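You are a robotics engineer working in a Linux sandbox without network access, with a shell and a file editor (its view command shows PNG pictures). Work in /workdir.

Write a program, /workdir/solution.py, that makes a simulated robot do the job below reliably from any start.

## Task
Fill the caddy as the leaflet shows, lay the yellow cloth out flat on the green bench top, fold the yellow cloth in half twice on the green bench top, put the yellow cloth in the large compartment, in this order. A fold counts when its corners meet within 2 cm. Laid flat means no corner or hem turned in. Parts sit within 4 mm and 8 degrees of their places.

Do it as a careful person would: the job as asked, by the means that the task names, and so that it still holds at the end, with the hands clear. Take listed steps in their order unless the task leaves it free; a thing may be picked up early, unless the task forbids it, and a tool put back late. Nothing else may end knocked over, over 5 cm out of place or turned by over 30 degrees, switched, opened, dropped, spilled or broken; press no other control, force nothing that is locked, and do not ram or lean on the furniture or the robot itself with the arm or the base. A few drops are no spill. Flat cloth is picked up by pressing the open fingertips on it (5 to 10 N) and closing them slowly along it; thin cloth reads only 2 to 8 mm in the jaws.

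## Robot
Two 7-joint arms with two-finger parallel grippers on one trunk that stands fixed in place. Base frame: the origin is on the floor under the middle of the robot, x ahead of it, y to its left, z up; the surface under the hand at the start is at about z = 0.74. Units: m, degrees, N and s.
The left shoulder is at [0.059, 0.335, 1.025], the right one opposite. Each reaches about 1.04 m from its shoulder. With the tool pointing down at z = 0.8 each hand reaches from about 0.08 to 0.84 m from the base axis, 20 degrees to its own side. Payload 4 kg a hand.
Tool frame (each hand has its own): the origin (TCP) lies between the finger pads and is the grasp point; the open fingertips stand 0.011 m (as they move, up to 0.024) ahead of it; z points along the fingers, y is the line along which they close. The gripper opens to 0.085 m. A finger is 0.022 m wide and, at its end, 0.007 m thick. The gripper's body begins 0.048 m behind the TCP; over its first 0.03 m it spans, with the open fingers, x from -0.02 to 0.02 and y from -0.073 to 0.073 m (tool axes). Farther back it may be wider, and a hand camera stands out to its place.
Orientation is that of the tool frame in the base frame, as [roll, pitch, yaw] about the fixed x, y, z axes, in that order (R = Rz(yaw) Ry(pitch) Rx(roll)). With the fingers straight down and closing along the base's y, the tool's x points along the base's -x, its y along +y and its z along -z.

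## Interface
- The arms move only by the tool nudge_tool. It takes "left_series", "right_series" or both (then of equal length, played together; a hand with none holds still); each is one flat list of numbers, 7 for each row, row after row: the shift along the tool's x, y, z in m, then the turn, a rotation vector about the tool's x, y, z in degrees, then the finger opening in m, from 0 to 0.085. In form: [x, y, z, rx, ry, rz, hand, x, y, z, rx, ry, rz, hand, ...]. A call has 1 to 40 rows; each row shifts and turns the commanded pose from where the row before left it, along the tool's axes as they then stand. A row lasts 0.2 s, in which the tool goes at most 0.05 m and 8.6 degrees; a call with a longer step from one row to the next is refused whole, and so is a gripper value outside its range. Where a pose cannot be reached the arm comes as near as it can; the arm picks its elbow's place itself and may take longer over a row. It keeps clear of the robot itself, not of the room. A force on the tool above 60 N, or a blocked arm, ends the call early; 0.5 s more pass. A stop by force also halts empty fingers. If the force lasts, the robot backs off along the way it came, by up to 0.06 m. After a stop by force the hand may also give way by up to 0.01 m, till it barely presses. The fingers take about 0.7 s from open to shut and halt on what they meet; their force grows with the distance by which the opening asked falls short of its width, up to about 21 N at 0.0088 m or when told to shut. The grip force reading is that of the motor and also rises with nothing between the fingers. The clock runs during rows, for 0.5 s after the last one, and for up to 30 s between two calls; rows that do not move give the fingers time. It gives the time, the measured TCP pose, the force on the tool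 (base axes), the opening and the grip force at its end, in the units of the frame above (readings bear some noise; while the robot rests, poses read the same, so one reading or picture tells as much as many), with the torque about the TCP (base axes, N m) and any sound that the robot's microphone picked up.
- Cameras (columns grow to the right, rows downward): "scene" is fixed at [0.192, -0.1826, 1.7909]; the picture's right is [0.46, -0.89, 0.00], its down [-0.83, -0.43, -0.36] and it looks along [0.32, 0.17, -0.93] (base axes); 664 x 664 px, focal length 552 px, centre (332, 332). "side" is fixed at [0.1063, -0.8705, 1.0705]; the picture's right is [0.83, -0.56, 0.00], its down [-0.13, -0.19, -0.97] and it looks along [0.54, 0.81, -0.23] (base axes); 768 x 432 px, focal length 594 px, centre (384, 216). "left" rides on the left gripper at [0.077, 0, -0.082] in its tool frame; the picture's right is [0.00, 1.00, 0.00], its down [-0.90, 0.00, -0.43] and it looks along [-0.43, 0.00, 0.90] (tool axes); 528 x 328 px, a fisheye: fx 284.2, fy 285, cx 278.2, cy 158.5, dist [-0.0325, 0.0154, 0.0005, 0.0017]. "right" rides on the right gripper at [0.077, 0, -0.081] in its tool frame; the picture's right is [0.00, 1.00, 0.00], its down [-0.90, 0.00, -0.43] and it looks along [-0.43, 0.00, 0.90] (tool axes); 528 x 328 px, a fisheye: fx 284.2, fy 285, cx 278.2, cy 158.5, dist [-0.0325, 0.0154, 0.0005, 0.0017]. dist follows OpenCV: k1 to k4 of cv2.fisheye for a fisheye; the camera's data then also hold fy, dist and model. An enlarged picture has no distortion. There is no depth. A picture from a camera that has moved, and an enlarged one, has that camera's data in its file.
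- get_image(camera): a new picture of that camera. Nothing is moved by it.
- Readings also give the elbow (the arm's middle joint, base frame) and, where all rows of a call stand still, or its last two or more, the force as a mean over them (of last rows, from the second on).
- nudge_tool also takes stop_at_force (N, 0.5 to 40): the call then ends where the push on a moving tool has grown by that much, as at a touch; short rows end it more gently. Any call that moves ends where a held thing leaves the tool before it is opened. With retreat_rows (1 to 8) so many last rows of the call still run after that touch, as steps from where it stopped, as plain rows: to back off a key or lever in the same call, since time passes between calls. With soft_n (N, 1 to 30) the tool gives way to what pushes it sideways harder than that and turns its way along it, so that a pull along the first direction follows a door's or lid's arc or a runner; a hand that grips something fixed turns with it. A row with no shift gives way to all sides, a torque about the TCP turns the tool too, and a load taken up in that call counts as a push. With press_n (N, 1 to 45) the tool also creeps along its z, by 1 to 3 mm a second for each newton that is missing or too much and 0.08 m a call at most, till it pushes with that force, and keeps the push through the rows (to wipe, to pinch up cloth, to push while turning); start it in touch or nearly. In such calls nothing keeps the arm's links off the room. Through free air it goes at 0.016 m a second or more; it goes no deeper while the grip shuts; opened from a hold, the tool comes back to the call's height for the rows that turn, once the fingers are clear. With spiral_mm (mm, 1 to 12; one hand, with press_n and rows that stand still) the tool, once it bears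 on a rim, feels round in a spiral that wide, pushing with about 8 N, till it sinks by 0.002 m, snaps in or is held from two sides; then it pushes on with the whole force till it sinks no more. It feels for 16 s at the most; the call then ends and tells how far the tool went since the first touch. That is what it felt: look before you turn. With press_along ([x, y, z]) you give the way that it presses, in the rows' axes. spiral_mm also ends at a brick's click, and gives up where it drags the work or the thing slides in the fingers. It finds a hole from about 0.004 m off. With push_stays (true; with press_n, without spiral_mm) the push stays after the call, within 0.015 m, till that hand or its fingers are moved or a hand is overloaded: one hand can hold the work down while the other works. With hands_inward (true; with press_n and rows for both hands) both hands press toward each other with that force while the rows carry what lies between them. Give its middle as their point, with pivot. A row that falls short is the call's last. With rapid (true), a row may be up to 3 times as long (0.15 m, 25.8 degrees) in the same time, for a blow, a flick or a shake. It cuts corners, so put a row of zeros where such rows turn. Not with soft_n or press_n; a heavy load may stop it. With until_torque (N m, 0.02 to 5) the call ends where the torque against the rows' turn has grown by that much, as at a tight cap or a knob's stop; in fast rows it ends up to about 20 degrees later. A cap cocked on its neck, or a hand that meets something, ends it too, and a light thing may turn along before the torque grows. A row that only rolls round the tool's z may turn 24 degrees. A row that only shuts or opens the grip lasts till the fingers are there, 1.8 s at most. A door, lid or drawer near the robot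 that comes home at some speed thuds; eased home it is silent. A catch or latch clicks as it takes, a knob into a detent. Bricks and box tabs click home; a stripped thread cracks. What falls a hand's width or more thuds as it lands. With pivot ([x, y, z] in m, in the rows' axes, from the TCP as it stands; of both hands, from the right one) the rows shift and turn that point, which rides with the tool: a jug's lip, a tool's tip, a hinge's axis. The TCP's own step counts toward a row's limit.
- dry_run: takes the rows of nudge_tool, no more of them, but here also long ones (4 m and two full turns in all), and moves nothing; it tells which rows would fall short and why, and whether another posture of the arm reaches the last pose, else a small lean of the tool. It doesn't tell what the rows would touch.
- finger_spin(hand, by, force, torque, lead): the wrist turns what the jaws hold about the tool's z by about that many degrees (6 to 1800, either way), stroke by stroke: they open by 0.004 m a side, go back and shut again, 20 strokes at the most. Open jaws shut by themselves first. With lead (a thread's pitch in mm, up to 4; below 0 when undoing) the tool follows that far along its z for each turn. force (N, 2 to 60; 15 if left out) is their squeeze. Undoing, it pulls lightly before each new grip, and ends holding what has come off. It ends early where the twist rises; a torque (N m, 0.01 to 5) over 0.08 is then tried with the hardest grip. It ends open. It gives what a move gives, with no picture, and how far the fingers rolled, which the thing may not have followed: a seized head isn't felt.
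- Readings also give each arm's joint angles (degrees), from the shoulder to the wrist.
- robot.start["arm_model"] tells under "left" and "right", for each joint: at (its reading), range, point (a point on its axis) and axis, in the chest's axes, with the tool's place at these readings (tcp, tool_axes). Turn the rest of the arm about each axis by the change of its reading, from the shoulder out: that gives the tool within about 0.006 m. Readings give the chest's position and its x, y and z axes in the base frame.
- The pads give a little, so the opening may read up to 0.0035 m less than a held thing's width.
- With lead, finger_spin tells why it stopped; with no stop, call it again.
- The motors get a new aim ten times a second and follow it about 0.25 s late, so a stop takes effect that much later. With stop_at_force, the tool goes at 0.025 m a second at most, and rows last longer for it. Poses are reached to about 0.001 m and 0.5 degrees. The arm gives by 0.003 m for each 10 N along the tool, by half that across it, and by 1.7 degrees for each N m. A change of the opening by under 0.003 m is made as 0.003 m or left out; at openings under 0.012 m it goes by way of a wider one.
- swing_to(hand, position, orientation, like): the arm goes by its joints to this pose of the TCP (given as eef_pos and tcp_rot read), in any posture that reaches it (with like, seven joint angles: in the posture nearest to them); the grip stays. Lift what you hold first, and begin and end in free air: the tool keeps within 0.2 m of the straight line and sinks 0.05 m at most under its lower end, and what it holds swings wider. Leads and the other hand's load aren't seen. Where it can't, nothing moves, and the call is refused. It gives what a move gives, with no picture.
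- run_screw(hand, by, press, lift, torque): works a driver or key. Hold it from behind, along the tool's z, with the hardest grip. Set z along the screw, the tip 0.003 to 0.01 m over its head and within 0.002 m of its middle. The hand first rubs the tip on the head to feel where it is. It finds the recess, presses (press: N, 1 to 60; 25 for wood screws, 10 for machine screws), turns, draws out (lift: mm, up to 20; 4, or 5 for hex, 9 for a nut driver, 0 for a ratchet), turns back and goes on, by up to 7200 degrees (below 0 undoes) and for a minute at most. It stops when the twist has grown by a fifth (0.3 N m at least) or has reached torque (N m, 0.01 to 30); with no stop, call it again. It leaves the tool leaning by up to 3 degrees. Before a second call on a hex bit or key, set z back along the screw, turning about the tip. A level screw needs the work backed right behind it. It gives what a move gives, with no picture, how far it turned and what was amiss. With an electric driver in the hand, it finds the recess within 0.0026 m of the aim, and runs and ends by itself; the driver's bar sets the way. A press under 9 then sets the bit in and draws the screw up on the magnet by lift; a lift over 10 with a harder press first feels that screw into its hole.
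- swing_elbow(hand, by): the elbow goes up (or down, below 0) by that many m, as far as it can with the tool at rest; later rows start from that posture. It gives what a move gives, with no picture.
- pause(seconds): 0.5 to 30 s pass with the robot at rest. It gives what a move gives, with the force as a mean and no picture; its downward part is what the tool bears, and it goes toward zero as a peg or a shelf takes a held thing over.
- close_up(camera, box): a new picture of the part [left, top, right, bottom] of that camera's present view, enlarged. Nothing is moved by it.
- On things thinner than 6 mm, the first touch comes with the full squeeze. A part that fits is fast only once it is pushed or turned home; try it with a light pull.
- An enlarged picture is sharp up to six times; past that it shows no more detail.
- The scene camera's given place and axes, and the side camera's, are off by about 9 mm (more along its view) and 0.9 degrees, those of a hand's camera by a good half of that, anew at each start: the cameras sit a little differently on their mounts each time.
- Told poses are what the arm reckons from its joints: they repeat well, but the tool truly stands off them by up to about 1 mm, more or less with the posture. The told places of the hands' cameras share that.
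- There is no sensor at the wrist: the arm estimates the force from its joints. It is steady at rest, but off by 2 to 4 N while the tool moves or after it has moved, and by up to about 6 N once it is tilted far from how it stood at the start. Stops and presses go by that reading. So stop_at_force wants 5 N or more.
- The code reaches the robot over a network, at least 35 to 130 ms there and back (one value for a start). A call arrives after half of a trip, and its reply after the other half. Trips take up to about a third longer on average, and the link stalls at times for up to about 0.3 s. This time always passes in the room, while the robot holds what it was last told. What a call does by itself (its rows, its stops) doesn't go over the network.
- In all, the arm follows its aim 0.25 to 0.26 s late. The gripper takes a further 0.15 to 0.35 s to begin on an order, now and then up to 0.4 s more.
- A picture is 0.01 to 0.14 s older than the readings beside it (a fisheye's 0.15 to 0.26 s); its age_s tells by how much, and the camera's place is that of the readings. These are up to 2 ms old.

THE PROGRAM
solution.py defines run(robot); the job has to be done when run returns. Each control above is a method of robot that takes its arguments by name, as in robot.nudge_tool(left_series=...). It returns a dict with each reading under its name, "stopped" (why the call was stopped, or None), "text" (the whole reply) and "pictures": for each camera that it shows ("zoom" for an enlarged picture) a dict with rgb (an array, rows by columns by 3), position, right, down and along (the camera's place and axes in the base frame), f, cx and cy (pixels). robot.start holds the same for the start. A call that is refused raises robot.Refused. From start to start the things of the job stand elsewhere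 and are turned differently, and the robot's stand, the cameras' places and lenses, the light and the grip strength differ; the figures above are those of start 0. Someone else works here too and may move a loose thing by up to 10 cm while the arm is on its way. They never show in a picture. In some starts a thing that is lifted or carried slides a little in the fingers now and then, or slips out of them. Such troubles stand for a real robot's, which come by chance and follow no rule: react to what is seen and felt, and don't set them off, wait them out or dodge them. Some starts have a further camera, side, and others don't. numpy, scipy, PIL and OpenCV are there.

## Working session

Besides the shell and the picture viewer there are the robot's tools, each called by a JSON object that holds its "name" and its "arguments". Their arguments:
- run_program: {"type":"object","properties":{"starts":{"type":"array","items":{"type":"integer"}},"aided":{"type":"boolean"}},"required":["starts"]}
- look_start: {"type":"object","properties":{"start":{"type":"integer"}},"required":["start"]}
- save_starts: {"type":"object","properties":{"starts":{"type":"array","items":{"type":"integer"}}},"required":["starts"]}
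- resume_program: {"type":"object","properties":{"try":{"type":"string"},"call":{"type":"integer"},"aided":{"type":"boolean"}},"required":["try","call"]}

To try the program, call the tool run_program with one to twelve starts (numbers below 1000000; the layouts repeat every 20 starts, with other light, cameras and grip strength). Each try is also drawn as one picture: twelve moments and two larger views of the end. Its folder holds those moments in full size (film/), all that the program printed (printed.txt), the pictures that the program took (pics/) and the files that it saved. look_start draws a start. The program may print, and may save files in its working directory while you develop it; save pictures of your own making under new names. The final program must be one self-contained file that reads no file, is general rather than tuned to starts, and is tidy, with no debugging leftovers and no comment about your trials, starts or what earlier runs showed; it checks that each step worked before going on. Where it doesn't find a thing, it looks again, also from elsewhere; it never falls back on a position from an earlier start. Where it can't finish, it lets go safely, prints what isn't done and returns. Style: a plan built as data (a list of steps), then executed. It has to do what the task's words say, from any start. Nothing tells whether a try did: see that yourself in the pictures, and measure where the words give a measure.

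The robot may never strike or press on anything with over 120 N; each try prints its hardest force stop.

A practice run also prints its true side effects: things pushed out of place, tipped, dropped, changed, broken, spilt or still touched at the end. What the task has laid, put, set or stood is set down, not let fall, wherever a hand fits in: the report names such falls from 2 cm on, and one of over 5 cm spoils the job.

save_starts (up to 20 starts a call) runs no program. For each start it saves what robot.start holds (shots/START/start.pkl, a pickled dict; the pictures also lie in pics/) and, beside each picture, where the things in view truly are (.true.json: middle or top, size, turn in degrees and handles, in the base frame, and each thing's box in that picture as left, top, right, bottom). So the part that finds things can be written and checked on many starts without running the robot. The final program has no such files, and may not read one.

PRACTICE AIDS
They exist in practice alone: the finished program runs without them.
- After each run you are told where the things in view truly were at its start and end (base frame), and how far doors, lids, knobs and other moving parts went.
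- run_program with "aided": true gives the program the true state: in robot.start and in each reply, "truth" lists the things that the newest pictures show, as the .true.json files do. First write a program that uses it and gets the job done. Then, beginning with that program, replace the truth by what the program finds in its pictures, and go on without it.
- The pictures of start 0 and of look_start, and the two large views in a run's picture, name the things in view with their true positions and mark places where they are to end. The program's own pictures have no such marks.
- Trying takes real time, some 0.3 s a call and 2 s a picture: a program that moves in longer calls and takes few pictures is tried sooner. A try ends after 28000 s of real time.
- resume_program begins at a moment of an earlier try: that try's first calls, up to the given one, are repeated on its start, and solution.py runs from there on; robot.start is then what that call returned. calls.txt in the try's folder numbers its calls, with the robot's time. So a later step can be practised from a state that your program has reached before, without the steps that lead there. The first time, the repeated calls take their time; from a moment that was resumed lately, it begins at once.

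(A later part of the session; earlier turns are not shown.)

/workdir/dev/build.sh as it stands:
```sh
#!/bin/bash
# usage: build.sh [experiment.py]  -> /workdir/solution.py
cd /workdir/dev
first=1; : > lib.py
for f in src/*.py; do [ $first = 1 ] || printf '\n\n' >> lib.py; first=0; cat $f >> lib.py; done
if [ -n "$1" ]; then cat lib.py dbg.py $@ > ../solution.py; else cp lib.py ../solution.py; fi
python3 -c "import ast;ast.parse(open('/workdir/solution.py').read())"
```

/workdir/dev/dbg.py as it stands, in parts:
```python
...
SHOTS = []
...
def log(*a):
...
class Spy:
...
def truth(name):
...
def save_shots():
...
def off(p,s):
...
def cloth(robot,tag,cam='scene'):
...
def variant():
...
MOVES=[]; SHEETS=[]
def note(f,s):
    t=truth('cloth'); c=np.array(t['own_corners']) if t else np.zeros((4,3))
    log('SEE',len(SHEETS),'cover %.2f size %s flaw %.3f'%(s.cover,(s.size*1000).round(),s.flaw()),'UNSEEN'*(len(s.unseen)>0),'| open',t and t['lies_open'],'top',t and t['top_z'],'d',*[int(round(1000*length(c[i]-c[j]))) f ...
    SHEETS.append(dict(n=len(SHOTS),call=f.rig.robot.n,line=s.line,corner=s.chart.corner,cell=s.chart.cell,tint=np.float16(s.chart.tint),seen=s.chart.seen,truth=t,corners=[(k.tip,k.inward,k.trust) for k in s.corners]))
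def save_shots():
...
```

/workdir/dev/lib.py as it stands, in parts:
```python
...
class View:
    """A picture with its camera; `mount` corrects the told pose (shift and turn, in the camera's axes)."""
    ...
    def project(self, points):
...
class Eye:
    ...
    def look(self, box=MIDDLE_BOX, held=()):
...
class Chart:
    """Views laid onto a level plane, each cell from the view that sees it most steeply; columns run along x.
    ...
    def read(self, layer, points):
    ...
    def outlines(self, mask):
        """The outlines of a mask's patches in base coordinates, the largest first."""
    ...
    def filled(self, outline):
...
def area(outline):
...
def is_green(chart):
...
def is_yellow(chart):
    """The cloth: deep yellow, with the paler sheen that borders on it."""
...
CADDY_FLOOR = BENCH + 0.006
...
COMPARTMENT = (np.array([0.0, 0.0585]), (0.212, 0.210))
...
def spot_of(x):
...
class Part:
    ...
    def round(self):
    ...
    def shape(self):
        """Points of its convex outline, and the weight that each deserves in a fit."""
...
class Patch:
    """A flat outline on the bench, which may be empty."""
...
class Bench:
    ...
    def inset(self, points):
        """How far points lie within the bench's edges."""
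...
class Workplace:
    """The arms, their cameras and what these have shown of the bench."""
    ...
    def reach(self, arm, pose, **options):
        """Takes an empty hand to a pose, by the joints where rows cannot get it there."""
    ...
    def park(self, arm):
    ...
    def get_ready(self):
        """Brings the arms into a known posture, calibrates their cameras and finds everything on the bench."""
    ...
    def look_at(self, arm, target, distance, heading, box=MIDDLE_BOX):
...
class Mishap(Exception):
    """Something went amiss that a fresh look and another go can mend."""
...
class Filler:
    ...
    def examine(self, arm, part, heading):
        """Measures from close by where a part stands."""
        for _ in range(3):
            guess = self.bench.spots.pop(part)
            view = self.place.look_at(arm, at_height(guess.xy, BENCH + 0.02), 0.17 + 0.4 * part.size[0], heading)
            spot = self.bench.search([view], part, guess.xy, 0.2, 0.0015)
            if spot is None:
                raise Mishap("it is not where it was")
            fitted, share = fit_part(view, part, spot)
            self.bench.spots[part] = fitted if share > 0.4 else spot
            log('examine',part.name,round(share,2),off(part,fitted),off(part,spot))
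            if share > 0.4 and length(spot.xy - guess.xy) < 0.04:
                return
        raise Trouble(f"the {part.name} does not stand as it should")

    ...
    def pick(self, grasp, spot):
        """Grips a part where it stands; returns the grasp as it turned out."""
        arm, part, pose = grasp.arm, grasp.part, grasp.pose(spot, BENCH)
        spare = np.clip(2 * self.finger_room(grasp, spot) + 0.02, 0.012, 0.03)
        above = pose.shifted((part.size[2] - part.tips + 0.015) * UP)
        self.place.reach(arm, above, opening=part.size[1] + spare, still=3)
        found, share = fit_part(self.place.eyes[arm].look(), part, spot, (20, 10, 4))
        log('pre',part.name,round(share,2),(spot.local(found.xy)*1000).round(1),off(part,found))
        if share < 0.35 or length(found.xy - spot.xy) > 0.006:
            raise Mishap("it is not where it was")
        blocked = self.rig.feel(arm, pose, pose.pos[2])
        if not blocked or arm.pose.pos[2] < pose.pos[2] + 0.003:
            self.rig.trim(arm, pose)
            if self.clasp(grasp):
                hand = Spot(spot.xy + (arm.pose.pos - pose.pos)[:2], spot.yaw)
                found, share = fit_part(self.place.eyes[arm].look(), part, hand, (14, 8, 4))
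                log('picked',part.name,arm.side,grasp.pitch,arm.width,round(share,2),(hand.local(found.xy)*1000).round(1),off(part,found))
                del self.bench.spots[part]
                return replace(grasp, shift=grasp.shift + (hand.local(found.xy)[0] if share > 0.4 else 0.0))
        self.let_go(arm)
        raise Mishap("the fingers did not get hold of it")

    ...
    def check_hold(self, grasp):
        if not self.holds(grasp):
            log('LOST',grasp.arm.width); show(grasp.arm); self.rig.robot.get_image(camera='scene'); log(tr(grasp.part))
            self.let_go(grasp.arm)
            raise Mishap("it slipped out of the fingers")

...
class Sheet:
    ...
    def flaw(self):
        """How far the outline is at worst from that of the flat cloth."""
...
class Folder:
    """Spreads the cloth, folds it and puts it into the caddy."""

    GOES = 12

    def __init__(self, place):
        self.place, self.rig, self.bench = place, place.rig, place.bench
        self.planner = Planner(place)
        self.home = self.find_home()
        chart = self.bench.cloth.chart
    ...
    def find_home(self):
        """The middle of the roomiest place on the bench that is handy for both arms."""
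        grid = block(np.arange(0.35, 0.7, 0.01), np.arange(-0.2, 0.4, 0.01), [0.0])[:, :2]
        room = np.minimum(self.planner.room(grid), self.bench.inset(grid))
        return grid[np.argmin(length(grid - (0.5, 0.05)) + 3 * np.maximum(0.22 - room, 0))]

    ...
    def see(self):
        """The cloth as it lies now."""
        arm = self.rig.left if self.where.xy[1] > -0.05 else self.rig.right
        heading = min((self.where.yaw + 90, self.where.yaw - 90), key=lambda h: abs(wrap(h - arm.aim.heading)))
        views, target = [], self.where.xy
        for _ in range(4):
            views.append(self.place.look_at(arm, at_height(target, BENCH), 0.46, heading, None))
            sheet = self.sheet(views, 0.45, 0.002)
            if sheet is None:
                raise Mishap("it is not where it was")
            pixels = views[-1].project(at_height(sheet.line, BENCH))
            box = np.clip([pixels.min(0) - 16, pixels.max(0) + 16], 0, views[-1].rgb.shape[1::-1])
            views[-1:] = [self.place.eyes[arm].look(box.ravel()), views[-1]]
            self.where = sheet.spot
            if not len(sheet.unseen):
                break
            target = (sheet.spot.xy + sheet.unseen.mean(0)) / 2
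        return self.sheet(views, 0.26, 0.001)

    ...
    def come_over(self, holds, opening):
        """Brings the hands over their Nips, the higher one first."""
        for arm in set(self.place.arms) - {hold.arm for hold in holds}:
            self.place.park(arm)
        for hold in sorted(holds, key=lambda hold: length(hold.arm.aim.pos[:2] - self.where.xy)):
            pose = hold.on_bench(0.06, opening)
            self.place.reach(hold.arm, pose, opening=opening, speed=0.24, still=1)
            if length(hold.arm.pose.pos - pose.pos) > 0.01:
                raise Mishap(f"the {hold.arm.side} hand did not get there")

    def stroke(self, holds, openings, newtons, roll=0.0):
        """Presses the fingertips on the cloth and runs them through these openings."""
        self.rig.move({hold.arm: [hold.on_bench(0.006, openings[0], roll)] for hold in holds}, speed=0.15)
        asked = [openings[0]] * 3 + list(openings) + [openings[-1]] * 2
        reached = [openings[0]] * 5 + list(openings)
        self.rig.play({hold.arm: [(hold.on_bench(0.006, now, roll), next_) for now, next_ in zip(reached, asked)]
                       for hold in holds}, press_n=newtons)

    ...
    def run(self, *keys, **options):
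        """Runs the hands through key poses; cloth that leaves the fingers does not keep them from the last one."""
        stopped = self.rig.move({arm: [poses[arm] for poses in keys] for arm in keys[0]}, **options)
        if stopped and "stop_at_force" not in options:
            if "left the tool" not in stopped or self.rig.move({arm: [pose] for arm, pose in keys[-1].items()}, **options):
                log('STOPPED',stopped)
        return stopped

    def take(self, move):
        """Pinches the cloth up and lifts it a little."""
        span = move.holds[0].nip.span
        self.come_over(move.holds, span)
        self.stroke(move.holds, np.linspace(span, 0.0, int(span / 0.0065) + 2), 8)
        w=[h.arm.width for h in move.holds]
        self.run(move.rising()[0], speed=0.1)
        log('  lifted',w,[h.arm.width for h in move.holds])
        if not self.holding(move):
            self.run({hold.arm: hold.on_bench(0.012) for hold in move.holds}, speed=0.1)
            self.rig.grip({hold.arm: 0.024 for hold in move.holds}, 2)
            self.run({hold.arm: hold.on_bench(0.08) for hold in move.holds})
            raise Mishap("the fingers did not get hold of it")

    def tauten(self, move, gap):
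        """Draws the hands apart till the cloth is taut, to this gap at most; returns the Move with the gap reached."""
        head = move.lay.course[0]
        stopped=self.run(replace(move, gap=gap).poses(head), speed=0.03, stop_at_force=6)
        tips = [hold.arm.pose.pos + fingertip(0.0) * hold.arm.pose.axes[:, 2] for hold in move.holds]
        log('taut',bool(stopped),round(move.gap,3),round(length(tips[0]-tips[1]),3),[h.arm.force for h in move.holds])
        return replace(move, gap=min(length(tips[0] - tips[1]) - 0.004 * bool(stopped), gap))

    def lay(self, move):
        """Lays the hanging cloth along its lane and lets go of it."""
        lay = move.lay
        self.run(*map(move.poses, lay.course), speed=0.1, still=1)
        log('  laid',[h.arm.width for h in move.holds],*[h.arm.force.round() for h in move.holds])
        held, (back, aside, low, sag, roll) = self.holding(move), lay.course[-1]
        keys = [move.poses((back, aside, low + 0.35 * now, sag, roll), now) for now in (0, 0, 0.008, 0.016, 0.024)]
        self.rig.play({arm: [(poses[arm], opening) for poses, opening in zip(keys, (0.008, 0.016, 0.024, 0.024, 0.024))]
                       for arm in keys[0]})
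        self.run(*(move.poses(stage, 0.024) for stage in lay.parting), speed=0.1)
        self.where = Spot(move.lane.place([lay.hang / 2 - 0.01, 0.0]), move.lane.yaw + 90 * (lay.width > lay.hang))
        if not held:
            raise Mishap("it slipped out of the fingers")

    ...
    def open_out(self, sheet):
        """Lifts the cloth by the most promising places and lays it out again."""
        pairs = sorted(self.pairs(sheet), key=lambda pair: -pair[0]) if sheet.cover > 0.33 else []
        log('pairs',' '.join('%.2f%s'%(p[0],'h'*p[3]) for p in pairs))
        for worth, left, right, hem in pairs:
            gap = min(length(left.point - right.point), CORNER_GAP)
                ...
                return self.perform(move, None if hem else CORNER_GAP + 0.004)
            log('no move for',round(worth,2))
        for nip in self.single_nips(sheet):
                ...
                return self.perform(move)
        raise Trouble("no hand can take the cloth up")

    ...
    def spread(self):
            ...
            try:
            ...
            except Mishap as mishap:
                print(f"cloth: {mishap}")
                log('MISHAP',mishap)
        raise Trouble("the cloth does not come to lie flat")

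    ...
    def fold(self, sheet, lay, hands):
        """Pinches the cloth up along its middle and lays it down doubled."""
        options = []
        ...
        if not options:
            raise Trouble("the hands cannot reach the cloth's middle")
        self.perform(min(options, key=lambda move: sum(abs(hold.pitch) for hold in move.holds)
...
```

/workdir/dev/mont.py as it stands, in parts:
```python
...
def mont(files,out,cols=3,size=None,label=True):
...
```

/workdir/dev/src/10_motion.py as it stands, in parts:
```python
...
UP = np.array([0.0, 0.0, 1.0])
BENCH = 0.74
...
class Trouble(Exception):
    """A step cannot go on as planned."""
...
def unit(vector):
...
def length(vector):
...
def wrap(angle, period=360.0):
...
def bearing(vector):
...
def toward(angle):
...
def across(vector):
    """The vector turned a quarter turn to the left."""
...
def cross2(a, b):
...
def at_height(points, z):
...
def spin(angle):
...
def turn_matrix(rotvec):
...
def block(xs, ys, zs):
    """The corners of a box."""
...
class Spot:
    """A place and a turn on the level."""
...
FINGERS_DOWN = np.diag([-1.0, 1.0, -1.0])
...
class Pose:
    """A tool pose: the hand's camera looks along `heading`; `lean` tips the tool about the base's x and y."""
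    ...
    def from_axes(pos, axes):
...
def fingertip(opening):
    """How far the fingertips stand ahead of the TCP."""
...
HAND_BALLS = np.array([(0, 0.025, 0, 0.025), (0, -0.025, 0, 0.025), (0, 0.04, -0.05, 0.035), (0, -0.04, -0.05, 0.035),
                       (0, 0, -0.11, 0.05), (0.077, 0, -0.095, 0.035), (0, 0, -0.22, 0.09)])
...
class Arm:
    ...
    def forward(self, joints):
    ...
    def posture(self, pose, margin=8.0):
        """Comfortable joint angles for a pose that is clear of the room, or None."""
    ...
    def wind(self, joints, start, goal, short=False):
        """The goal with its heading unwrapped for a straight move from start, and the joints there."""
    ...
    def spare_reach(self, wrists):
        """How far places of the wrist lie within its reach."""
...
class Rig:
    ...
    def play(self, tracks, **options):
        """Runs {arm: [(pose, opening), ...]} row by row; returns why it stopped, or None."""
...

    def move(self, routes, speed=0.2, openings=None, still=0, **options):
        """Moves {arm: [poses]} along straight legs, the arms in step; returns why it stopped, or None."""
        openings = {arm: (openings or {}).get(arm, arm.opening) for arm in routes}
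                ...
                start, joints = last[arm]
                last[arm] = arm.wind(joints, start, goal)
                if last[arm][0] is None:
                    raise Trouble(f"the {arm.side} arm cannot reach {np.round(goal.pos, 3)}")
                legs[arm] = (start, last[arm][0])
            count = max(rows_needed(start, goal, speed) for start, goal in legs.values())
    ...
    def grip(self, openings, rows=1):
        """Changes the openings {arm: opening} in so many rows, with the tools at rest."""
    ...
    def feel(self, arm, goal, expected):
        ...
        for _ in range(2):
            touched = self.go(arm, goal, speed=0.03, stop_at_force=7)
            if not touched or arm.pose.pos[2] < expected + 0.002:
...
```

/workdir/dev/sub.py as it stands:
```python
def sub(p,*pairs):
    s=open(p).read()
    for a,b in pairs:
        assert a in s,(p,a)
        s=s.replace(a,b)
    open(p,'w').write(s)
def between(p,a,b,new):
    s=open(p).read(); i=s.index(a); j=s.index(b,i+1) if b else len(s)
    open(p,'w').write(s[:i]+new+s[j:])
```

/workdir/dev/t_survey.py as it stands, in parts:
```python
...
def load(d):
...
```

```bash
cd /workdir/dev; mkdir -p old; cp -r src old/src_v1; cat > src/70_sheet.py <<'E'
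# ---------------------------------------------------------------- the cloth as it is seen

CLOTH_SIDE = 0.293
STEP = 0.001


@dataclass(frozen=True)
class Corner:
    """A point of the outline; `trust` runs from 0 for a blunt bend to 1 for a crisp right angle."""
    index: int
    tip: np.ndarray
    inward: np.ndarray
    angle: float
    trust: float


@dataclass(frozen=True)
class Lack:
    """A point that the cloth should reach and does not, by `depth`; `inward` leads from it to the cloth."""
    point: np.ndarray
    inward: np.ndarray
    depth: float


class Sheet:
    """The cloth's outline, as points one STEP apart that run anticlockwise."""

    def __init__(self, chart, line):
        self.chart = chart
        line = ndimage.gaussian_filter1d(line, 1.2, axis=0, mode="wrap")
        line = line if np.sum(cross2(line, np.roll(line, -1, 0))) > 0 else line[::-1]
        run = np.concatenate([[0.0], np.cumsum(length(np.diff(line, axis=0)))])
        self.line = np.stack([np.interp(np.arange(0, run[-1], STEP), run, values) for values in line.T], -1)
        self.patch = Patch(chart, chart.filled(self.line))
        self.cover = area(self.line) / CLOTH_SIDE ** 2
        centre, size, yaw = cv2.minAreaRect(np.float32(self.line))
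        self.spot = Spot(np.array(centre), yaw if size[0] >= size[1] else yaw + 90)
        self.size = np.array([max(size), min(size)])
        self.unseen = self.line[chart.read(chart.gaps(~chart.seen), self.line) < 0.003]
        self.corners = self.find_corners()

    def stretch(self, index, first, last):
        """The points from `first` to `last` metres along the outline, counted from an index."""
        steps = np.linspace(first, last, int(abs(last - first) / STEP) + 1) / STEP
        return self.line[(index + np.int32(np.round(steps))) % len(self.line)]

    def angles(self, reach):
        """The inner angle at each point, taken this far to both sides."""
        ahead, behind = (np.roll(self.line, way * int(reach / STEP), 0) - self.line for way in (-1, 1))
        return np.degrees(np.arctan2(cross2(ahead, behind), np.sum(ahead * behind, -1))) % 360

    def find_corners(self):
        near, far = self.angles(0.009), self.angles(0.028)
        sharp = near + far
        peaks = np.flatnonzero((sharp == ndimage.minimum_filter1d(sharp, 41, mode="wrap")) & (far < 145))
        corners = []
        for index in peaks:
            sides = [self.stretch(index, way * 0.004, way * 0.03) for way in (1, -1)]
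            inward = unit(sum(unit(side[-1] - side[0]) for side in sides))
            trust = np.exp(-0.5 * (((far[index] - 93) / 16) ** 2 + ((near[index] - 100) / 20) ** 2))
            corners.append(Corner(index, self.line[index] - 0.0015 * inward, inward, far[index], float(trust)))
        return corners

    def straight(self, corner, way):
        """How far the outline runs on from a corner before it bends off."""
        points = self.stretch(corner.index, 0.0, way * 1.1 * CLOTH_SIDE)
        onward = np.sum(unit(points[35:-20] - points[0]) * unit(points[55:] - points[35:-20]), -1)
        return STEP * (45 + np.argmax(np.append(onward < 0.9, True)))

    def hem_point(self, corner, way, run):
        """A point of the hem this far from a corner, and the way into the cloth there."""
        edge = self.stretch(corner.index, way * (run - 0.015), way * (run + 0.005))
        return edge[-6], way * across(unit(edge[-1] - edge[0]))

    def fitted(self, size):
        """The Spot of the rectangle of this size that holds the outline and follows most of it."""
        def misses(x):
            gaps = spot_of(x).gap(self.line[::3], size)
            return np.where(gaps > 0, 2 * gaps, gaps)
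        start = [*self.spot.xy, np.radians(self.spot.yaw)]
        return spot_of(least_squares(misses, start, loss="soft_l1", f_scale=0.002, x_scale=0.01).x)

    def lacks(self):
        """Where the outline falls short of the flat cloth's, the worst place first."""
        square, steps = self.fitted((CLOTH_SIDE, CLOTH_SIDE)), np.linspace(-0.5, 0.5, 20, endpoint=False)
        sides = [replace(square, yaw=square.yaw + turn) for turn in (0, 90, 180, 270)]
        points = np.vstack([side.place(CLOTH_SIDE * np.stack([steps, np.full(20, -0.5)], -1)) for side in sides])
        inwards = [toward(side.yaw + (90 if k else 45)) for side in sides for k in range(20)]
        depths, nearest = cKDTree(self.line).query(points)
        depths *= self.patch.gap(points) > 0
        lacks = []
        for k in np.argsort(-depths - 0.003 * (np.arange(80) % 20 == 0)):
            if all(length(points[k] - lack.point) > 0.1 for lack in lacks):
                inward = unit(self.line[nearest[k]] - points[k] + 0.008 * inwards[k])
                lacks.append(Lack(points[k], inward, float(depths[k])))
        return lacks
E
cat > src/75_holds.py <<'E'
# ---------------------------------------------------------------- holding and laying cloth

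NIP_DEPTH = 0.034


def nod(angle):
    return turn_matrix(np.radians([0.0, angle, 0.0]))


@dataclass(frozen=True)
class Nip:
    """Where cloth is pinched up: the fingers meet at `point`, closing along `inward`, toward the cloth's body.

    With `still` at 1 the inner finger rests and the outer one goes the whole `span`; at 0 both go alike.
    In the air `inward` is turned by `slant` from the way that the cloth hangs.
    """
    point: np.ndarray
    inward: np.ndarray
    slant: float = 0.0
    span: float = 0.044
    still: float = 1.0

    @staticmethod
    def at_corner(corner, slant=0.0):
        return Nip(corner.tip + NIP_DEPTH * corner.inward, corner.inward, slant)

    @staticmethod
    def at_hem(edge, inward):
        return Nip(edge + 0.056 * inward, inward)


@dataclass(frozen=True)
class Hold:
    """A hand at a Nip; `facing` (1 or -1) picks the side that its camera is on, `pitch` leans it that way."""
    arm: Arm
    nip: Nip
    facing: int
    pitch: float

    def pose(self, point, height, turn, opening):
        axes = turn @ spin(90 * self.facing) @ nod(self.pitch) @ FINGERS_DOWN
        height += 0.008 * abs(toward(self.pitch)[1])
        return Pose.from_axes(at_height(point, BENCH + height) - fingertip(opening) * axes[:, 2], axes)

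    def on_bench(self, height, opening=0.0, roll=0.0):
        nip = self.nip
        point = nip.point - nip.inward * nip.still * opening / 2
        return self.pose(point, height, spin(bearing(nip.inward)) @ nod(-roll), opening)

    def in_lane(self, lane, offset, stage, face, opening=0.0):
        back, aside, height, sag, roll = stage
        turn = spin(lane.yaw) @ nod(sag) @ spin(face * self.nip.slant) @ nod(-roll) @ spin(90 - 90 * face)
        return self.pose(lane.place([back, aside + face * offset]), height, turn, opening)


@dataclass(frozen=True)
class Lay:
    """How hanging cloth is laid in a lane, a Spot at the hands' last place that points along the trailing cloth."""
    hang: float             # length of what hangs from the fingers
    width: float
    drag: float             # how far the hem is drawn over the bench as the cloth comes down
    roll: float             # how far the fingers lean in the end
    low: float              # their height then
    sway: float = 0.0       # a last drag to one side and back, which draws out pleats
    face: int = 1           # -1 lays it other face up, so that the creases of the pinch curl up and can be wiped out
    floor: float = 0.0      # height of what it is laid on
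    clear: float = 0.02     # height at which its hem is carried

    @property
    def course(self):
        """Stages: distance back along the lane, distance aside, height, slope of the cloth, lean of the fingers on it."""
        last, run, low = 0.6 * self.sway, self.hang + self.drag, self.floor + self.low
        stages = [(last + run, 0, self.floor + self.hang + 0.02, 65, 90),
                  (last + 0.45 * run, 0, self.floor + 0.5 * self.hang, 40, 57 + self.roll / 2), (last, 0, low, 0, self.roll)]
        return stages + [(share * last, aside * self.sway, low, 0, self.roll)
                         for share, aside in ((0.67, 0.7), (0.25, -0.7), (0, 0)) if self.sway]

    @property
    def head(self):
        return self.course[0][0], 0, self.hang + self.clear, 65, 90

    @property
    def parting(self):
        back = 0.0008 * self.roll
        return [(-back, 0, self.floor + 0.045, 0, self.roll), (-back - 0.005, 0, 0.11, 0, self.roll / 2)]

    def ground(self):
        """Points round where the cloth will rest, and round all that it and the hands sweep."""
        def rim(front, back, half):
            share = np.linspace(0, 1, 7)
            return np.array([(front + s * (back - front), y) for s in share for y in (-half, half)]
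                            + [(x, half * (2 * s - 1)) for s in share[1:-1] for x in (front, back)])
        return (rim(-0.04, self.hang, self.width / 2),
                rim(-0.04 - 0.002 * self.roll, self.head[0], self.width / 2 + 0.7 * self.sway))


@dataclass(frozen=True)
class Move:
    """Cloth taken up by one or two Holds `gap` apart, the first on the left as seen along it, and laid in a lane."""
    holds: tuple
    gap: float
    lay: Lay
    lane: Spot

    def poses(self, stage, opening=0.0):
        return {hold.arm: hold.in_lane(self.lane, side * self.gap / 2, stage, self.lay.face, opening)
                for hold, side in zip(self.holds, (1, -1))}

    def rising(self):
        """Poses from the pinch up to the head of the lane."""
        lay, nips = self.lay, [hold.nip for hold in self.holds]
        first, last = np.mean([nip.point for nip in nips], 0), self.lane.place(lay.head[:2])
        yaw = bearing(-across(nips[0].point - nips[1].point) if len(nips) > 1 else nips[0].inward)
        share = min(0.5, 0.06 / length(last - first)) if lay.floor else 0.5
        midway = Spot(first + share * (last - first), yaw + share * wrap(self.lane.yaw + 90 - 90 * lay.face - yaw))
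        hanging = replace(self, lane=midway, lay=replace(lay, face=1))
        return [{hold.arm: hold.on_bench(0.05) for hold in self.holds},
                hanging.poses((0, 0, (1.0 if lay.floor else 0.85) * lay.hang + lay.clear, 70, 75)), self.poses(lay.head)]

    def keys(self):
        return self.rising() + [self.poses(stage) for stage in self.lay.course[1:] + self.lay.parting]


def arms_gap(postures):
    """The least distance between two arms' forearms and hands, given {arm: joints}."""
    bodies = []
    for arm, joints in postures.items():
        tip, axes, points, _ = arm.forward(joints)
        wrist = tip - arm.links[2] * axes[:, 2]
        centres = np.vstack([tip + HAND_BALLS[:, :3] @ axes.T, np.linspace(wrist, points[3], 6)])
        bodies.append((centres, np.concatenate([HAND_BALLS[:, 3], np.full(6, 0.08)])))
    (ones, radii), (others, more) = bodies
    return float(np.min(length(ones[:, None] - others) - radii[:, None] - more))


class Planner:
    """Finds hands and lanes for cloth."""

    PITCHES = (0, 10, -10, 20, -20)

    def __init__(self, place):
        self.place, self.bench = place, place.bench

    def room(self, points):
        return self.bench.room(points, but=self.bench.cloth)

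    def holds(self, arm, nip):
        """The Holds that an arm can take at a Nip, with their postures, the plainest first."""
        fingers = nip.point + np.outer([-nip.span * (1 + nip.still) / 2, nip.span * (1 - nip.still) / 2], nip.inward)
        if min(self.room(fingers).min() - 0.02, self.bench.inset(fingers).min() - 0.005) < 0:
            return []
        holds = (Hold(arm, nip, facing, pitch) for pitch in self.PITCHES for facing in (1, -1))
        return [(hold, joints) for hold in holds if (joints := arm.posture(hold.on_bench(0.0))) is not None]

    def crews(self, nips):
        """Ways to share Nips out among the hands: each a list of (Hold, posture), the plainest first."""
        crews = []
        for arms in itertools.permutations(self.place.arms, len(nips)):
            if arms[0].sign * (nips[0].point - nips[-1].point)[1] < 0:
                continue
            for crew in itertools.product(*(self.holds(arm, nip) for arm, nip in zip(arms, nips))):
                gap = arms_gap({hold.arm: joints for hold, joints in crew}) if len(crew) > 1 else 1.0
                if gap > 0.015:
                    twist = sum(abs(np.degrees(joints[6])) for _, joints in crew)
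                    crews.append((sum(abs(hold.pitch) for hold, _ in crew) + twist / 40 - 200 * min(gap, 0.05), crew))
        return [crew for _, crew in sorted(crews, key=lambda pair: pair[0])]

    def lanes(self, holds, gap, lay, home):
        """Lanes with room for a Lay, within the arms' reach and near `home`, the best first, each with its cost."""
        grid = block(np.arange(0.2, 0.86, 0.02), np.arange(-0.4, 0.66, 0.03), [0.0])[:, :2]
        if len(holds) > 1:
            yaws = [(turn + 90 - 90 * holds[0].arm.sign * lay.face, abs(turn) / 500) for turn in range(-48, 49, 12)]
        else:
            yaws = [(bearing(lay.face * holds[0].nip.inward) + turn, abs(turn) / 3000) for turn in range(-180, 180, 15)]
        rest, sweep = lay.ground()
        lanes = []
        for yaw, cost in yaws:
            turned = Move(holds, gap, lay, Spot(np.zeros(2), yaw))
            resting, swept = (grid[:, None] + turned.lane.place(points) for points in (rest, sweep))
            room = np.minimum(self.room(swept).min(1), self.bench.inset(resting).min(1))
            spare = np.min([arm.spare_reach(at_height(grid, 0.0) + pose.pos - arm.links[2] * pose.axes[:, 2])
                            for stage in lay.course + lay.parting for arm, pose in turned.poses(stage).items()], 0)
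            cost += length(resting.mean(1) - home) + 4 * np.maximum(0.04 - room, 0) + 4 * np.maximum(0.04 - spare, 0)
            lanes += [(cost[k], Spot(grid[k], yaw)) for k in np.flatnonzero((room > 0.005) & (spare > 0.01))]
        lanes.sort(key=lambda pair: pair[0])
        return lanes[:8] + lanes[8:200:12]

    def feasible(self, move, crew):
        state = {hold.arm: (hold.on_bench(0.0), joints) for hold, joints in crew}
        for poses in move.keys():
            for arm, goal in poses.items():
                state[arm] = arm.wind(state[arm][1], state[arm][0], goal, short=True)
                if state[arm][0] is None or arm.posture(goal, 5) is None:
                    return False
            if len(crew) > 1 and arms_gap({arm: joints for arm, (_, joints) in state.items()}) < 0.0:
                return False
        return True

    def move(self, nips, gap, lay, home=None, lanes=None):
        """The best Move for these Nips, toward `home` or into one of the lanes given with their costs, or None."""
        options = []
        for rank, crew in enumerate(self.crews(nips)[:20 if lanes else 6]):
            holds = tuple(hold for hold, _ in crew)
            options += [(cost + 0.03 * rank, Move(holds, gap, lay, lane), crew)
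                        for cost, lane in lanes or self.lanes(holds, gap, lay, home)]
        options.sort(key=lambda option: option[0])
        return next((move for _, move, crew in options if self.feasible(move, crew)), None)
E
cat > src/80_cloth.py <<'E'
# ---------------------------------------------------------------- spreading, folding and stowing the cloth

TRAIL = Lay(hang=0.36, width=0.2, drag=0.04, roll=20, low=0.01, sway=0.03, face=-1)
SPREAD = Lay(hang=0.275, width=CLOTH_SIDE, drag=0.025, roll=12, low=0.008, sway=0.05, face=-1)
FIRST_FOLD = Lay(hang=0.125, width=CLOTH_SIDE, drag=0.045, roll=38, low=0.013)
SECOND_FOLD = Lay(hang=0.13, width=CLOTH_SIDE / 2, drag=0.04, roll=38, low=0.016)
STOW = Lay(hang=0.11, width=CLOTH_SIDE / 2, drag=0.02, roll=30, low=0.012, floor=CADDY_FLOOR - BENCH, clear=0.075)
CORNER_GAP = CLOTH_SIDE - np.sqrt(2) * NIP_DEPTH


class Folder:
    """Spreads the cloth, folds it and puts it into the caddy."""

    GOES = 30

    def __init__(self, place):
        self.place, self.rig, self.bench = place, place.rig, place.bench
        self.planner = Planner(place)
        self.dice = np.random.default_rng(0)
        self.home = self.find_home()
        chart = self.bench.cloth.chart
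        self.where = Spot(np.median(chart.points[self.bench.cloth.gap(chart.points) < 0], axis=0), 90.0)
        self.sheet, self.trail = None, None

    def find_home(self):
        """The middle of the roomiest place on the bench that is handy for both arms."""
        grid = block(np.arange(0.35, 0.7, 0.01), np.arange(-0.2, 0.4, 0.01), [0.0])[:, :2]
        room = np.minimum(self.planner.room(grid), self.bench.inset(grid))
        return grid[np.argmin(length(grid - (0.5, 0.05)) + 3 * np.maximum(0.22 - room, 0))]

    # ---- looking

    def see(self):
        """The cloth as it lies now."""
        arm = self.rig.left if self.where.xy[1] > -0.05 else self.rig.right
        heading = min((self.where.yaw + 90, self.where.yaw - 90), key=lambda h: abs(wrap(h - arm.aim.heading)))
        views, target = [], self.where.xy
        for _ in range(4):
            views.append(self.place.look_at(arm, at_height(target, BENCH), 0.46, heading, None))
            sheet = self.outline(views, 0.45, 0.002)
            if sheet is None:
                raise Mishap("it is not where it was")
            pixels = views[-1].project(at_height(sheet.line, BENCH))
            box = np.clip([pixels.min(0) - 16, pixels.max(0) + 16], 0, views[-1].rgb.shape[1::-1])
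            views[-1:] = [self.place.eyes[arm].look(box.ravel()), views[-1]]
            self.where = sheet.spot
            if not len(sheet.unseen):
                break
            target = (sheet.spot.xy + sheet.unseen.mean(0)) / 2
        self.sheet = self.outline(views, 0.26, 0.001)
        note(self,self.sheet)
        return self.sheet

    def outline(self, views, reach, cell):
        chart = Chart(views, BENCH + 0.003, self.where.xy, reach, cell)
        lines = chart.outlines(is_yellow(chart))
        return Sheet(chart, lines[0]) if lines and area(lines[0]) > 0.004 else None

    def has_moved(self, arms):
        """Whether the hands' cameras show the cloth anywhere else than where it was seen last."""
        chart = Chart([self.place.eyes[arm].look(None) for arm in arms], BENCH + 0.003, self.where.xy, 0.3, 0.002)
        gaps = self.sheet.patch.gap(chart.points)
        astray = (is_green(chart) & (gaps < -0.006)) | (is_yellow(chart) & (gaps > 0.012))
        log('  astray',int(astray.sum()*4))
        return astray.sum() * chart.cell ** 2 > 0.0004

    # ---- handling

    def come_over(self, holds, opening):
        """Brings the hands over their Nips."""
        for arm in set(self.place.arms) - {hold.arm for hold in holds}:
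            self.place.park(arm)
        for hold in sorted(holds, key=lambda hold: length(hold.arm.aim.pos[:2] - self.where.xy)):
            pose = hold.on_bench(0.06, opening)
            self.place.reach(hold.arm, pose, opening=opening, speed=0.24, still=2)
            if length(hold.arm.pose.pos - pose.pos) > 0.01:
                raise Mishap(f"the {hold.arm.side} hand did not get there")
        if self.has_moved([hold.arm for hold in holds]):
            raise Mishap("it is not where it was")

    def stroke(self, holds, openings, newtons, roll=0.0):
        """Presses the fingertips on the cloth and runs them through these openings."""
        self.rig.move({hold.arm: [hold.on_bench(0.006, openings[0], roll)] for hold in holds}, speed=0.15)
        asked = [openings[0]] * 3 + list(openings) + [openings[-1]] * 2
        reached = [openings[0]] * 5 + list(openings)
        self.rig.play({hold.arm: [(hold.on_bench(0.006, now, roll), next_) for now, next_ in zip(reached, asked)]
                       for hold in holds}, press_n=newtons)

    @staticmethod
    def holding(move):
        return all(0.0009 < hold.arm.width < 0.025 for hold in move.holds)

    def run(self, *keys, **options):
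        """Runs the hands through key poses; cloth that leaves the fingers does not keep them from the last one."""
        stopped = self.rig.move({arm: [poses[arm] for poses in keys] for arm in keys[0]}, short=True, **options)
        if stopped and "left the tool" in stopped:
            stopped = self.rig.move({arm: [pose] for arm, pose in keys[-1].items()}, short=True, **options)
        miss=max(length(arm.pose.pos-pose.pos) for arm,pose in keys[-1].items())
        if (stopped or miss>0.01) and "stop_at_force" not in options: log('STOPPED',stopped,round(miss,3))
        return stopped

    def take(self, move):
        """Pinches the cloth up and lifts it a little."""
        span = move.holds[0].nip.span
        self.come_over(move.holds, span)
        self.stroke(move.holds, np.linspace(span, 0.0, int(span / 0.0065) + 2), 8)
        w=[h.arm.width for h in move.holds]
        self.run(move.rising()[0], speed=0.1)
        log('  lifted',w,[h.arm.width for h in move.holds])
        if not self.holding(move):
            self.run({hold.arm: hold.on_bench(0.012) for hold in move.holds}, speed=0.1)
            self.rig.grip({hold.arm: 0.024 for hold in move.holds}, 2)
            self.run({hold.arm: hold.on_bench(0.08) for hold in move.holds})
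            raise Mishap("the fingers did not get hold of it")

    def tauten(self, move, gap):
        """Draws the hands apart till the cloth is taut, to this gap at most; returns the Move with the gap reached."""
        stopped = self.run(replace(move, gap=gap).poses(move.lay.head), speed=0.03, stop_at_force=6)
        tips = [hold.arm.pose.pos + fingertip(0.0) * hold.arm.pose.axes[:, 2] for hold in move.holds]
        log('  taut',bool(stopped),round(move.gap,3),round(length(tips[0]-tips[1]),3))
        return replace(move, gap=min(length(tips[0] - tips[1]) - 0.004 * bool(stopped), gap))

    def lay(self, move):
        """Lays the hanging cloth along its lane and lets go of it."""
        lay = move.lay
        self.run(*map(move.poses, lay.course), speed=0.1, still=1)
        log('  laid',[h.arm.width for h in move.holds],*[h.arm.force.round() for h in move.holds])
        held, (back, aside, low, sag, roll) = self.holding(move), lay.course[-1]
        rise = abs(toward(roll)[1]) * 0.55
        keys = [move.poses((back, aside, low + rise * now, sag, roll), now) for now in (0, 0, 0.008, 0.016, 0.024)]
        self.rig.play({arm: [(poses[arm], opening) for poses, opening in zip(keys, (0.008, 0.016, 0.024, 0.024, 0.024))]
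                       for arm in keys[0]})
        self.run(*(move.poses(stage, 0.024) for stage in lay.parting), speed=0.1)
        self.where = Spot(move.lane.place([lay.hang / 2 - 0.01, 0.0]), move.lane.yaw + 90 * (lay.width > lay.hang))
        self.trail = toward(move.lane.yaw)
        if not held:
            raise Mishap("it slipped out of the fingers")

    def perform(self, move, gap=0.0):
        log('move',[(h.arm.side,h.facing,h.pitch,h.nip.point.round(3).tolist()) for h in move.holds],round(move.gap,3),move.lane.xy,round(move.lane.yaw),'face',move.lay.face)
        MOVES.append((len(SHOTS),[(h.nip.point,h.nip.inward) for h in move.holds],move.lane.xy,move.lane.yaw))
        self.take(move)
        self.run(*move.rising()[1:], speed=0.15, still=2)
        if gap > move.gap + 0.002:
            move = self.tauten(move, gap)
        self.lay(move)

    # ---- spreading

    def pairs(self, sheet):
        """Pairs of Nips worth lifting the cloth by: (worth, left Nip, right Nip, gap to draw them out to)."""
        corners = [corner for corner in sheet.corners if corner.trust > 0.15]
        for one, other in itertools.permutations(corners, 2):
            chord = one.tip - other.tip
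            body = unit(-across(chord))
            if (sheet.line.mean(0) - one.tip) @ body > 0 and 0.19 < length(chord) < CLOTH_SIDE + 0.012:
                square = min(one.inward @ unit(body - unit(chord)), other.inward @ unit(body + unit(chord)))
                joined = square > 0.94 and length(chord) > 0.255
                worth = np.sqrt(one.trust * other.trust) * (1.0 + length(chord) if joined else 0.6)
                yield worth, Nip.at_corner(one, -45), Nip.at_corner(other, 45), CORNER_GAP + 0.003
        for corner, way in itertools.product(corners, (1, -1)):
            run = min(sheet.straight(corner, way) - 0.02, 0.25)
            if run > 0.16:
                nips = (Nip.at_corner(corner, -45 * way), Nip.at_hem(*sheet.hem_point(corner, way, run)))
                yield (0.8 * corner.trust * run / CLOTH_SIDE, *nips[::way], 0.0)

    def hang_out(self, sheet):
        """Lifts the cloth by two promising places and lays it out again; tells whether there are any."""
        options = [(worth * weight * self.dice.uniform(0.85, 1.0), face, *rest) for worth, *rest in self.pairs(sheet)
                   for face, weight in ((-1, 1.0), (1, 0.5 if sheet.cover > 0.8 else 0.8)) if worth > 0.2]
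        for worth, face, left, right, gap in sorted(options, key=lambda option: -option[0])[:10]:
            span = min(length(left.point - right.point), CORNER_GAP)
            move = self.planner.move((left, right), span, replace(SPREAD, face=face), self.home)
            if move is not None:
                log('pair',round(worth,2),'hem'*(gap==0))
                self.perform(move, gap)
                return True
            log('  no move for',round(worth,2),face)
        return False

    def toss(self, sheet):
        """Lifts the cloth by one of its sharpest corners and trails it over the bench."""
        corners = sorted(sheet.corners, key=lambda corner: corner.angle - 20 * corner.trust + self.dice.uniform(0, 25))
        for corner, face in itertools.product(corners, (-1, 1)):
            move = self.planner.move((Nip.at_corner(corner),), 0.0, replace(TRAIL, face=face), self.home)
            if move is not None:
                log('toss',round(corner.angle),round(corner.trust,2))
                return self.perform(move)
        raise Trouble("no hand can take the cloth up")

    def wipe(self, lacks):
        """Strokes the cloth out toward one or two Lacks, which flattens ridges and what is turned up there."""
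        nips = [Nip(lack.point + min(0.058 + lack.depth, 0.082) * lack.inward, lack.inward, span=0.084) for lack in lacks]
        for choice in [nips] + [[nip] for nip in nips]:
            for crew in self.planner.crews(choice)[:1]:
                holds = [hold for hold, _ in crew]
                log('wipe',[(h.arm.side,h.pitch,h.nip.point.round(3).tolist()) for h in holds])
                MOVES.append((len(SHOTS),[(h.nip.point,h.nip.inward) for h in holds],holds[0].nip.point,0))
                self.come_over(holds, 0.0)
                self.stroke(holds, np.linspace(0.0, 0.084, 11), 7, roll=-2.0)
                self.run({hold.arm: hold.on_bench(0.06, 0.084) for hold in holds})
                return True
        return False

    def spread(self):
        covers, shortfall = [], np.inf
        for go in range(self.GOES):
            try:
                sheet = self.see()
                lacks = [lack for lack in sheet.lacks() if lack.depth > 0.006 + 0.0002 * go]
                if not lacks:
                    return
                before, shortfall = shortfall, sum(lack.depth - 0.004 for lack in lacks)
                if sheet.cover > 0.86 and lacks[0].depth < 0.04 and shortfall < 0.8 * before and self.wipe(lacks[:2]):
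                    continue
                covers, shortfall = covers + [sheet.cover], np.inf
                stuck = len(covers) > 2 and max(covers[-2:]) < min(covers[-3] + 0.05, 0.75)
                if stuck or sheet.cover < 0.33 or not self.hang_out(sheet):
                    covers = []
                    self.toss(sheet)
            except Mishap as mishap:
                print(f"cloth: {mishap}")
                log('MISHAP',mishap)
        raise Trouble("the cloth does not come to lie flat")

    # ---- folding

    def fold(self, lay, hands):
        """Pinches the cloth up along its middle and lays it down doubled."""
        spot, options = self.sheet.spot, []
        for turn in (0, 180, 90, 270) if hands == 2 else (0, 180):
            trail, gap = toward(spot.yaw + turn), (hands - 1) * (CLOTH_SIDE - 0.037)
            nips = [Nip(spot.xy + side * gap / 2 * across(trail), trail, span=0.07, still=0.0) for side in (1, -1)]
            options += filter(None, [self.planner.move(nips[:hands], gap * 1.023, lay, self.home)])
        if not options:
            raise Trouble("the hands cannot reach the cloth's middle")
        self.perform(min(options, key=lambda move: sum(abs(hold.pitch) for hold in move.holds)
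                         + abs(wrap(move.lane.yaw - bearing(move.holds[0].nip.inward))) / 10))
        self.see()

    # ---- stowing

    def stow(self):
        """Pinches the folded cloth up by its spine and lays it into the large compartment."""
        sheet, caddy = self.sheet, self.bench.caddy
        inward = max((toward(sheet.spot.yaw + turn) for turn in (0, 90, 180, 270)), key=lambda way: way @ self.trail)
        spine = sheet.spot.xy + inward * np.quantile((sheet.line - sheet.spot.xy) @ inward, 0.08)
        middle = caddy.place(COMPARTMENT[0])
        lanes = [(0.0, Spot(middle - 0.045 * toward(caddy.yaw + turn), caddy.yaw + turn)) for turn in (0, 90, 180, 270)]
        move = self.planner.move((Nip(spine + NIP_DEPTH * inward, inward),), 0.0, STOW, lanes=lanes)
        if move is None:
            raise Trouble("no hand can bring the cloth to the caddy")
        self.perform(move)
        self.see()
E
python3 - <<'E'
from sub import *
sub('src/10_motion.py',
('''    def move(self, routes, speed=0.2, openings=None, still=0, **options):
        """Moves {arm: [poses]} along straight legs, the arms in step; returns why it stopped, or None."""''',
'''    def move(self, routes, speed=0.2, openings=None, still=0, short=False, **options):
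        """Moves {arm: [poses]} along straight legs, the arms in step; returns why it stopped, or None.

        Unless `short`, a hand turns the long way round where its wrist needs that.
        """'''),
('''                last[arm] = arm.wind(joints, start, goal)
                if last[arm][0] is None:
                    raise Trouble(f"the {arm.side} arm cannot reach {np.round(goal.pos, 3)}")
''','''                last[arm] = arm.wind(joints, start, goal, short)
                if last[arm][0] is None:
                    log('  unreachable?',arm.side,goal.pos,round(goal.heading),goal.lean.round())
                    last[arm] = replace(goal, heading=start.heading + wrap(goal.heading - start.heading)), joints
'''))
sub('dbg.py',("'cover %.2f size %s flaw %.3f'%(s.cover,(s.size*1000).round(),s.flaw())","'cover %.2f size %s lacks %s'%(s.cover,(s.size*1000).round(),[int(1000*l.depth) for l in s.lacks()[:4]])"))
E
cat > e16.py <<'E'
def side(robot,p,r=0.07):
    v=View(SIDE[0]); u=v.project(p); k=r*v.focal[0]/length(p-v.origin)
    robot.close_up(camera='side',box=[float(x) for x in (u[0]-k,u[1]-k*0.8,u[0]+k,u[1]+k*0.8)])
SIDE=[]
def run(robot):
  robot=Spy(robot); k=variant(); log('variant',k)
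  try:
    SIDE.append(robot.get_image(camera='side')['pictures']['side']); c=cloth(robot,'start',None); t=truth('cloth')
    place=Workplace(robot); place.get_ready(); del SHOTS[:]
    F=Folder(place); F.see(); F.trail=unit(c.mean(0)[:2]-F.sheet.spot.xy); F.trail=toward(90)
    log(F.trail,c.mean(0)[:2]-F.sheet.spot.xy)
    run0=F.run
    def run(*keys,**o):
        for key in keys:
            r=run0(key,**o); a=list(key)[0]; side(robot,a.pose.pos-0.04*UP,0.12); cloth(robot,'k',None)
        return r
    F.run=run
    F.stow()
  except (Trouble,Mishap) as e: log(e)
  finally: save_shots()
E
./build.sh e16.py; echo 0 > counter
```

```text
(no output)
```

{"name": "resume_program", "arguments": {"try": "045_start0", "call": 146, "aided": true}}

```text
start 0: the program crashed; ended at 383 s after 40 calls; force stops 0; side effects: caddy brush black on the floor; caddy dauber on the floor; caddy tin on the floor; polish cloth is still touched; picture: runs/052_start0/film.png
truly, at the start (base frame, m): wooden caddy middle [0.602, -0.34, 0.755], turned 97.0 degrees; divider middle [0.385, 0.171, 0.758], turned -89.0 degrees; cream shoe brush middle [0.63, -0.097, 0.759], turned 122.0 degrees; black shoe brush middle [0.472, 0.231, 0.759], turned -76.0 degrees; round dauber middle [0.569, 0.365, 0.758], turned 64.0 degrees; red wax tin middle [0.533, 0.113, 0.752], turned -120.0 degrees; yellow cloth middle [0.663, 0.229, 0.763], its own corners [[0.652, 0.242, 0.741], [0.665, 0.139, 0.741], [0.658, 0.328, 0.757], [0.635, 0.34, 0.741]], 21% lying open; green bench top top [0.68, -0.1, 0.74], turned -90.0 degrees; large compartment top [0.544, -0.348, 0.746], turned 97.0 degrees
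truly, at the end (base frame, m): wooden caddy middle [0.602, -0.34, 0.755], turned 97.0 degrees; divider middle [0.375, 0.355, 0.744], turned -98.0 degrees; cream shoe brush middle [0.631, -0.097, 0.759], turned 121.0 degrees; round dauber middle [0.271, 0.933, 0.017], turned 158.0 degrees; red wax tin middle [0.287, 0.566, 0.012], turned -48.0 degrees; yellow cloth middle [0.548, -0.336, 0.757], its own corners [[0.577, -0.245, 0.762], [0.588, -0.264, 0.766], [0.603, -0.262, 0.747], [0.586, -0.257, 0.763]], 23% lying open; green bench top top [0.68, -0.1, 0.74], turned -90.0 degrees; large compartment top [0.544, -0.348, 0.746], turned 97.0 degrees
Traceback (most recent call last):
  File "solution.py", line 2001, in run
    F.stow()
    ~~~~~~^^
  File "solution.py", line 1911, in stow
    self.perform(move)
    ~~~~~~~~~~~~^^^^^^
  File "solution.py", line 1804, in perform
    self.lay(move)
    ~~~~~~~~^^^^^^
  File "solution.py", line 1784, in lay
    self.run(*map(move.poses, lay.course), speed=0.1, still=1)
    ~~~~~~~~^^^^^^^^^^^^^^^^^^^^^^^^^^^^^^^^^^^^^^^^^^^^^^^^^^
  File "solution.py", line 1998, in run
    r=run0(key,**o); a=list(key)[0]; side(robot,a.pose.pos-0.04*UP,0.12); cloth(robot,'k',None)
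                                     ~~~~^^^^^^^^^^^^^^^^^^^^^^^^^^^^^^^
  File "solution.py", line 1986, in side
    robot.close_up(camera='side',box=[float(x) for x in (u[0]-k,u[1]-k*0.8,u[0]+k,u[1]+k*0.8)])
    ~~~~~~~~~~~~~~^^^^^^^^^^^^^^^^^^^^^^^^^^^^^^^^^^^^^^^^^^^^^^^^^^^^^^^^^^^^^^^^^^^^^^^^^^^^^
  File "solution.py", line 1929, in f
    r = getattr(s.robot, name)(**kw); s.n += 1
Refused: 443.97535938949346 is not a number from 0 to 432
```

```bash
cd /workdir/dev; NMAX=24 ./lastn.sh 1 'side|left|right' 5 300
```

```text
== 052_start0
[313] variant 0
[313] start [[0.659, 0.254, 0.752], [0.656, 0.245, 0.748], [0.667, 0.248, 0.741], [0.656, 0.255, 0.75]] open 0.26 top 0.761 d [10, 13, 16, 4, 15, 10]
[355] SEE 0 cover 0.26 size [154. 153.] lacks [208, 153, 151, 144]  | open 0.26 top 0.761 d 10 13 16 4 15 10
[355] [0. 1.] [0.0644 0.0747]
[355] move [('right', 1, 0, [0.598, 0.134])] 0.0 [ 0.5492 -0.3924] 97 face 1
[366]   astray 0
[371] k [[0.66, 0.255, 0.752], [0.661, 0.241, 0.746], [0.668, 0.25, 0.741], [0.657, 0.256, 0.751]] open 0.22 top 0.797 d [15, 12, 16, 3, 14, 16]
[371]   lifted [0.0089] [0.0029]
[374] k [[0.642, 0.101, 0.772], [0.643, 0.094, 0.802], [0.655, 0.074, 0.769], [0.648, 0.096, 0.774]] open 0.08 top 0.933 d [31, 40, 24, 8, 30, 29]
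[377] k [[0.584, -0.236, 0.774], [0.584, -0.245, 0.804], [0.589, -0.267, 0.767], [0.592, -0.243, 0.776]] open 0.09 top 0.934 d [31, 43, 26, 11, 32, 29]
[379] k [[0.565, -0.21, 0.741], [0.572, -0.224, 0.754], [0.602, -0.262, 0.747], [0.584, -0.235, 0.747]] open 0.12 top 0.884 d [20, 49, 32, 32, 64, 18]
[381] k [[0.563, -0.204, 0.742], [0.573, -0.218, 0.759], [0.603, -0.265, 0.747], [0.584, -0.235, 0.747]] open 0.19 top 0.808 d [24, 57, 36, 38, 73, 24]
```

```bash
cd /workdir/dev; cp ../my/a.png ../my/b.png; ls ../runs/052_start0/film | head -20; python3 - <<'E'
import pickle,cv2
from mont import mont
S=pickle.load(open('/workdir/runs/052_start0/shots.pkl','rb'))
mont([s['pic']['rgb'] for s in S][1:],'/workdir/my/a.png',4,420)
E
```

```text
00_281s.png
01_299s.png
02_299s.png
03_315s.png
04_315s.png
05_334s.png
06_334s.png
07_355s.png
08_355s.png
09_377s.png
10_377s.png
11_383s.png
```

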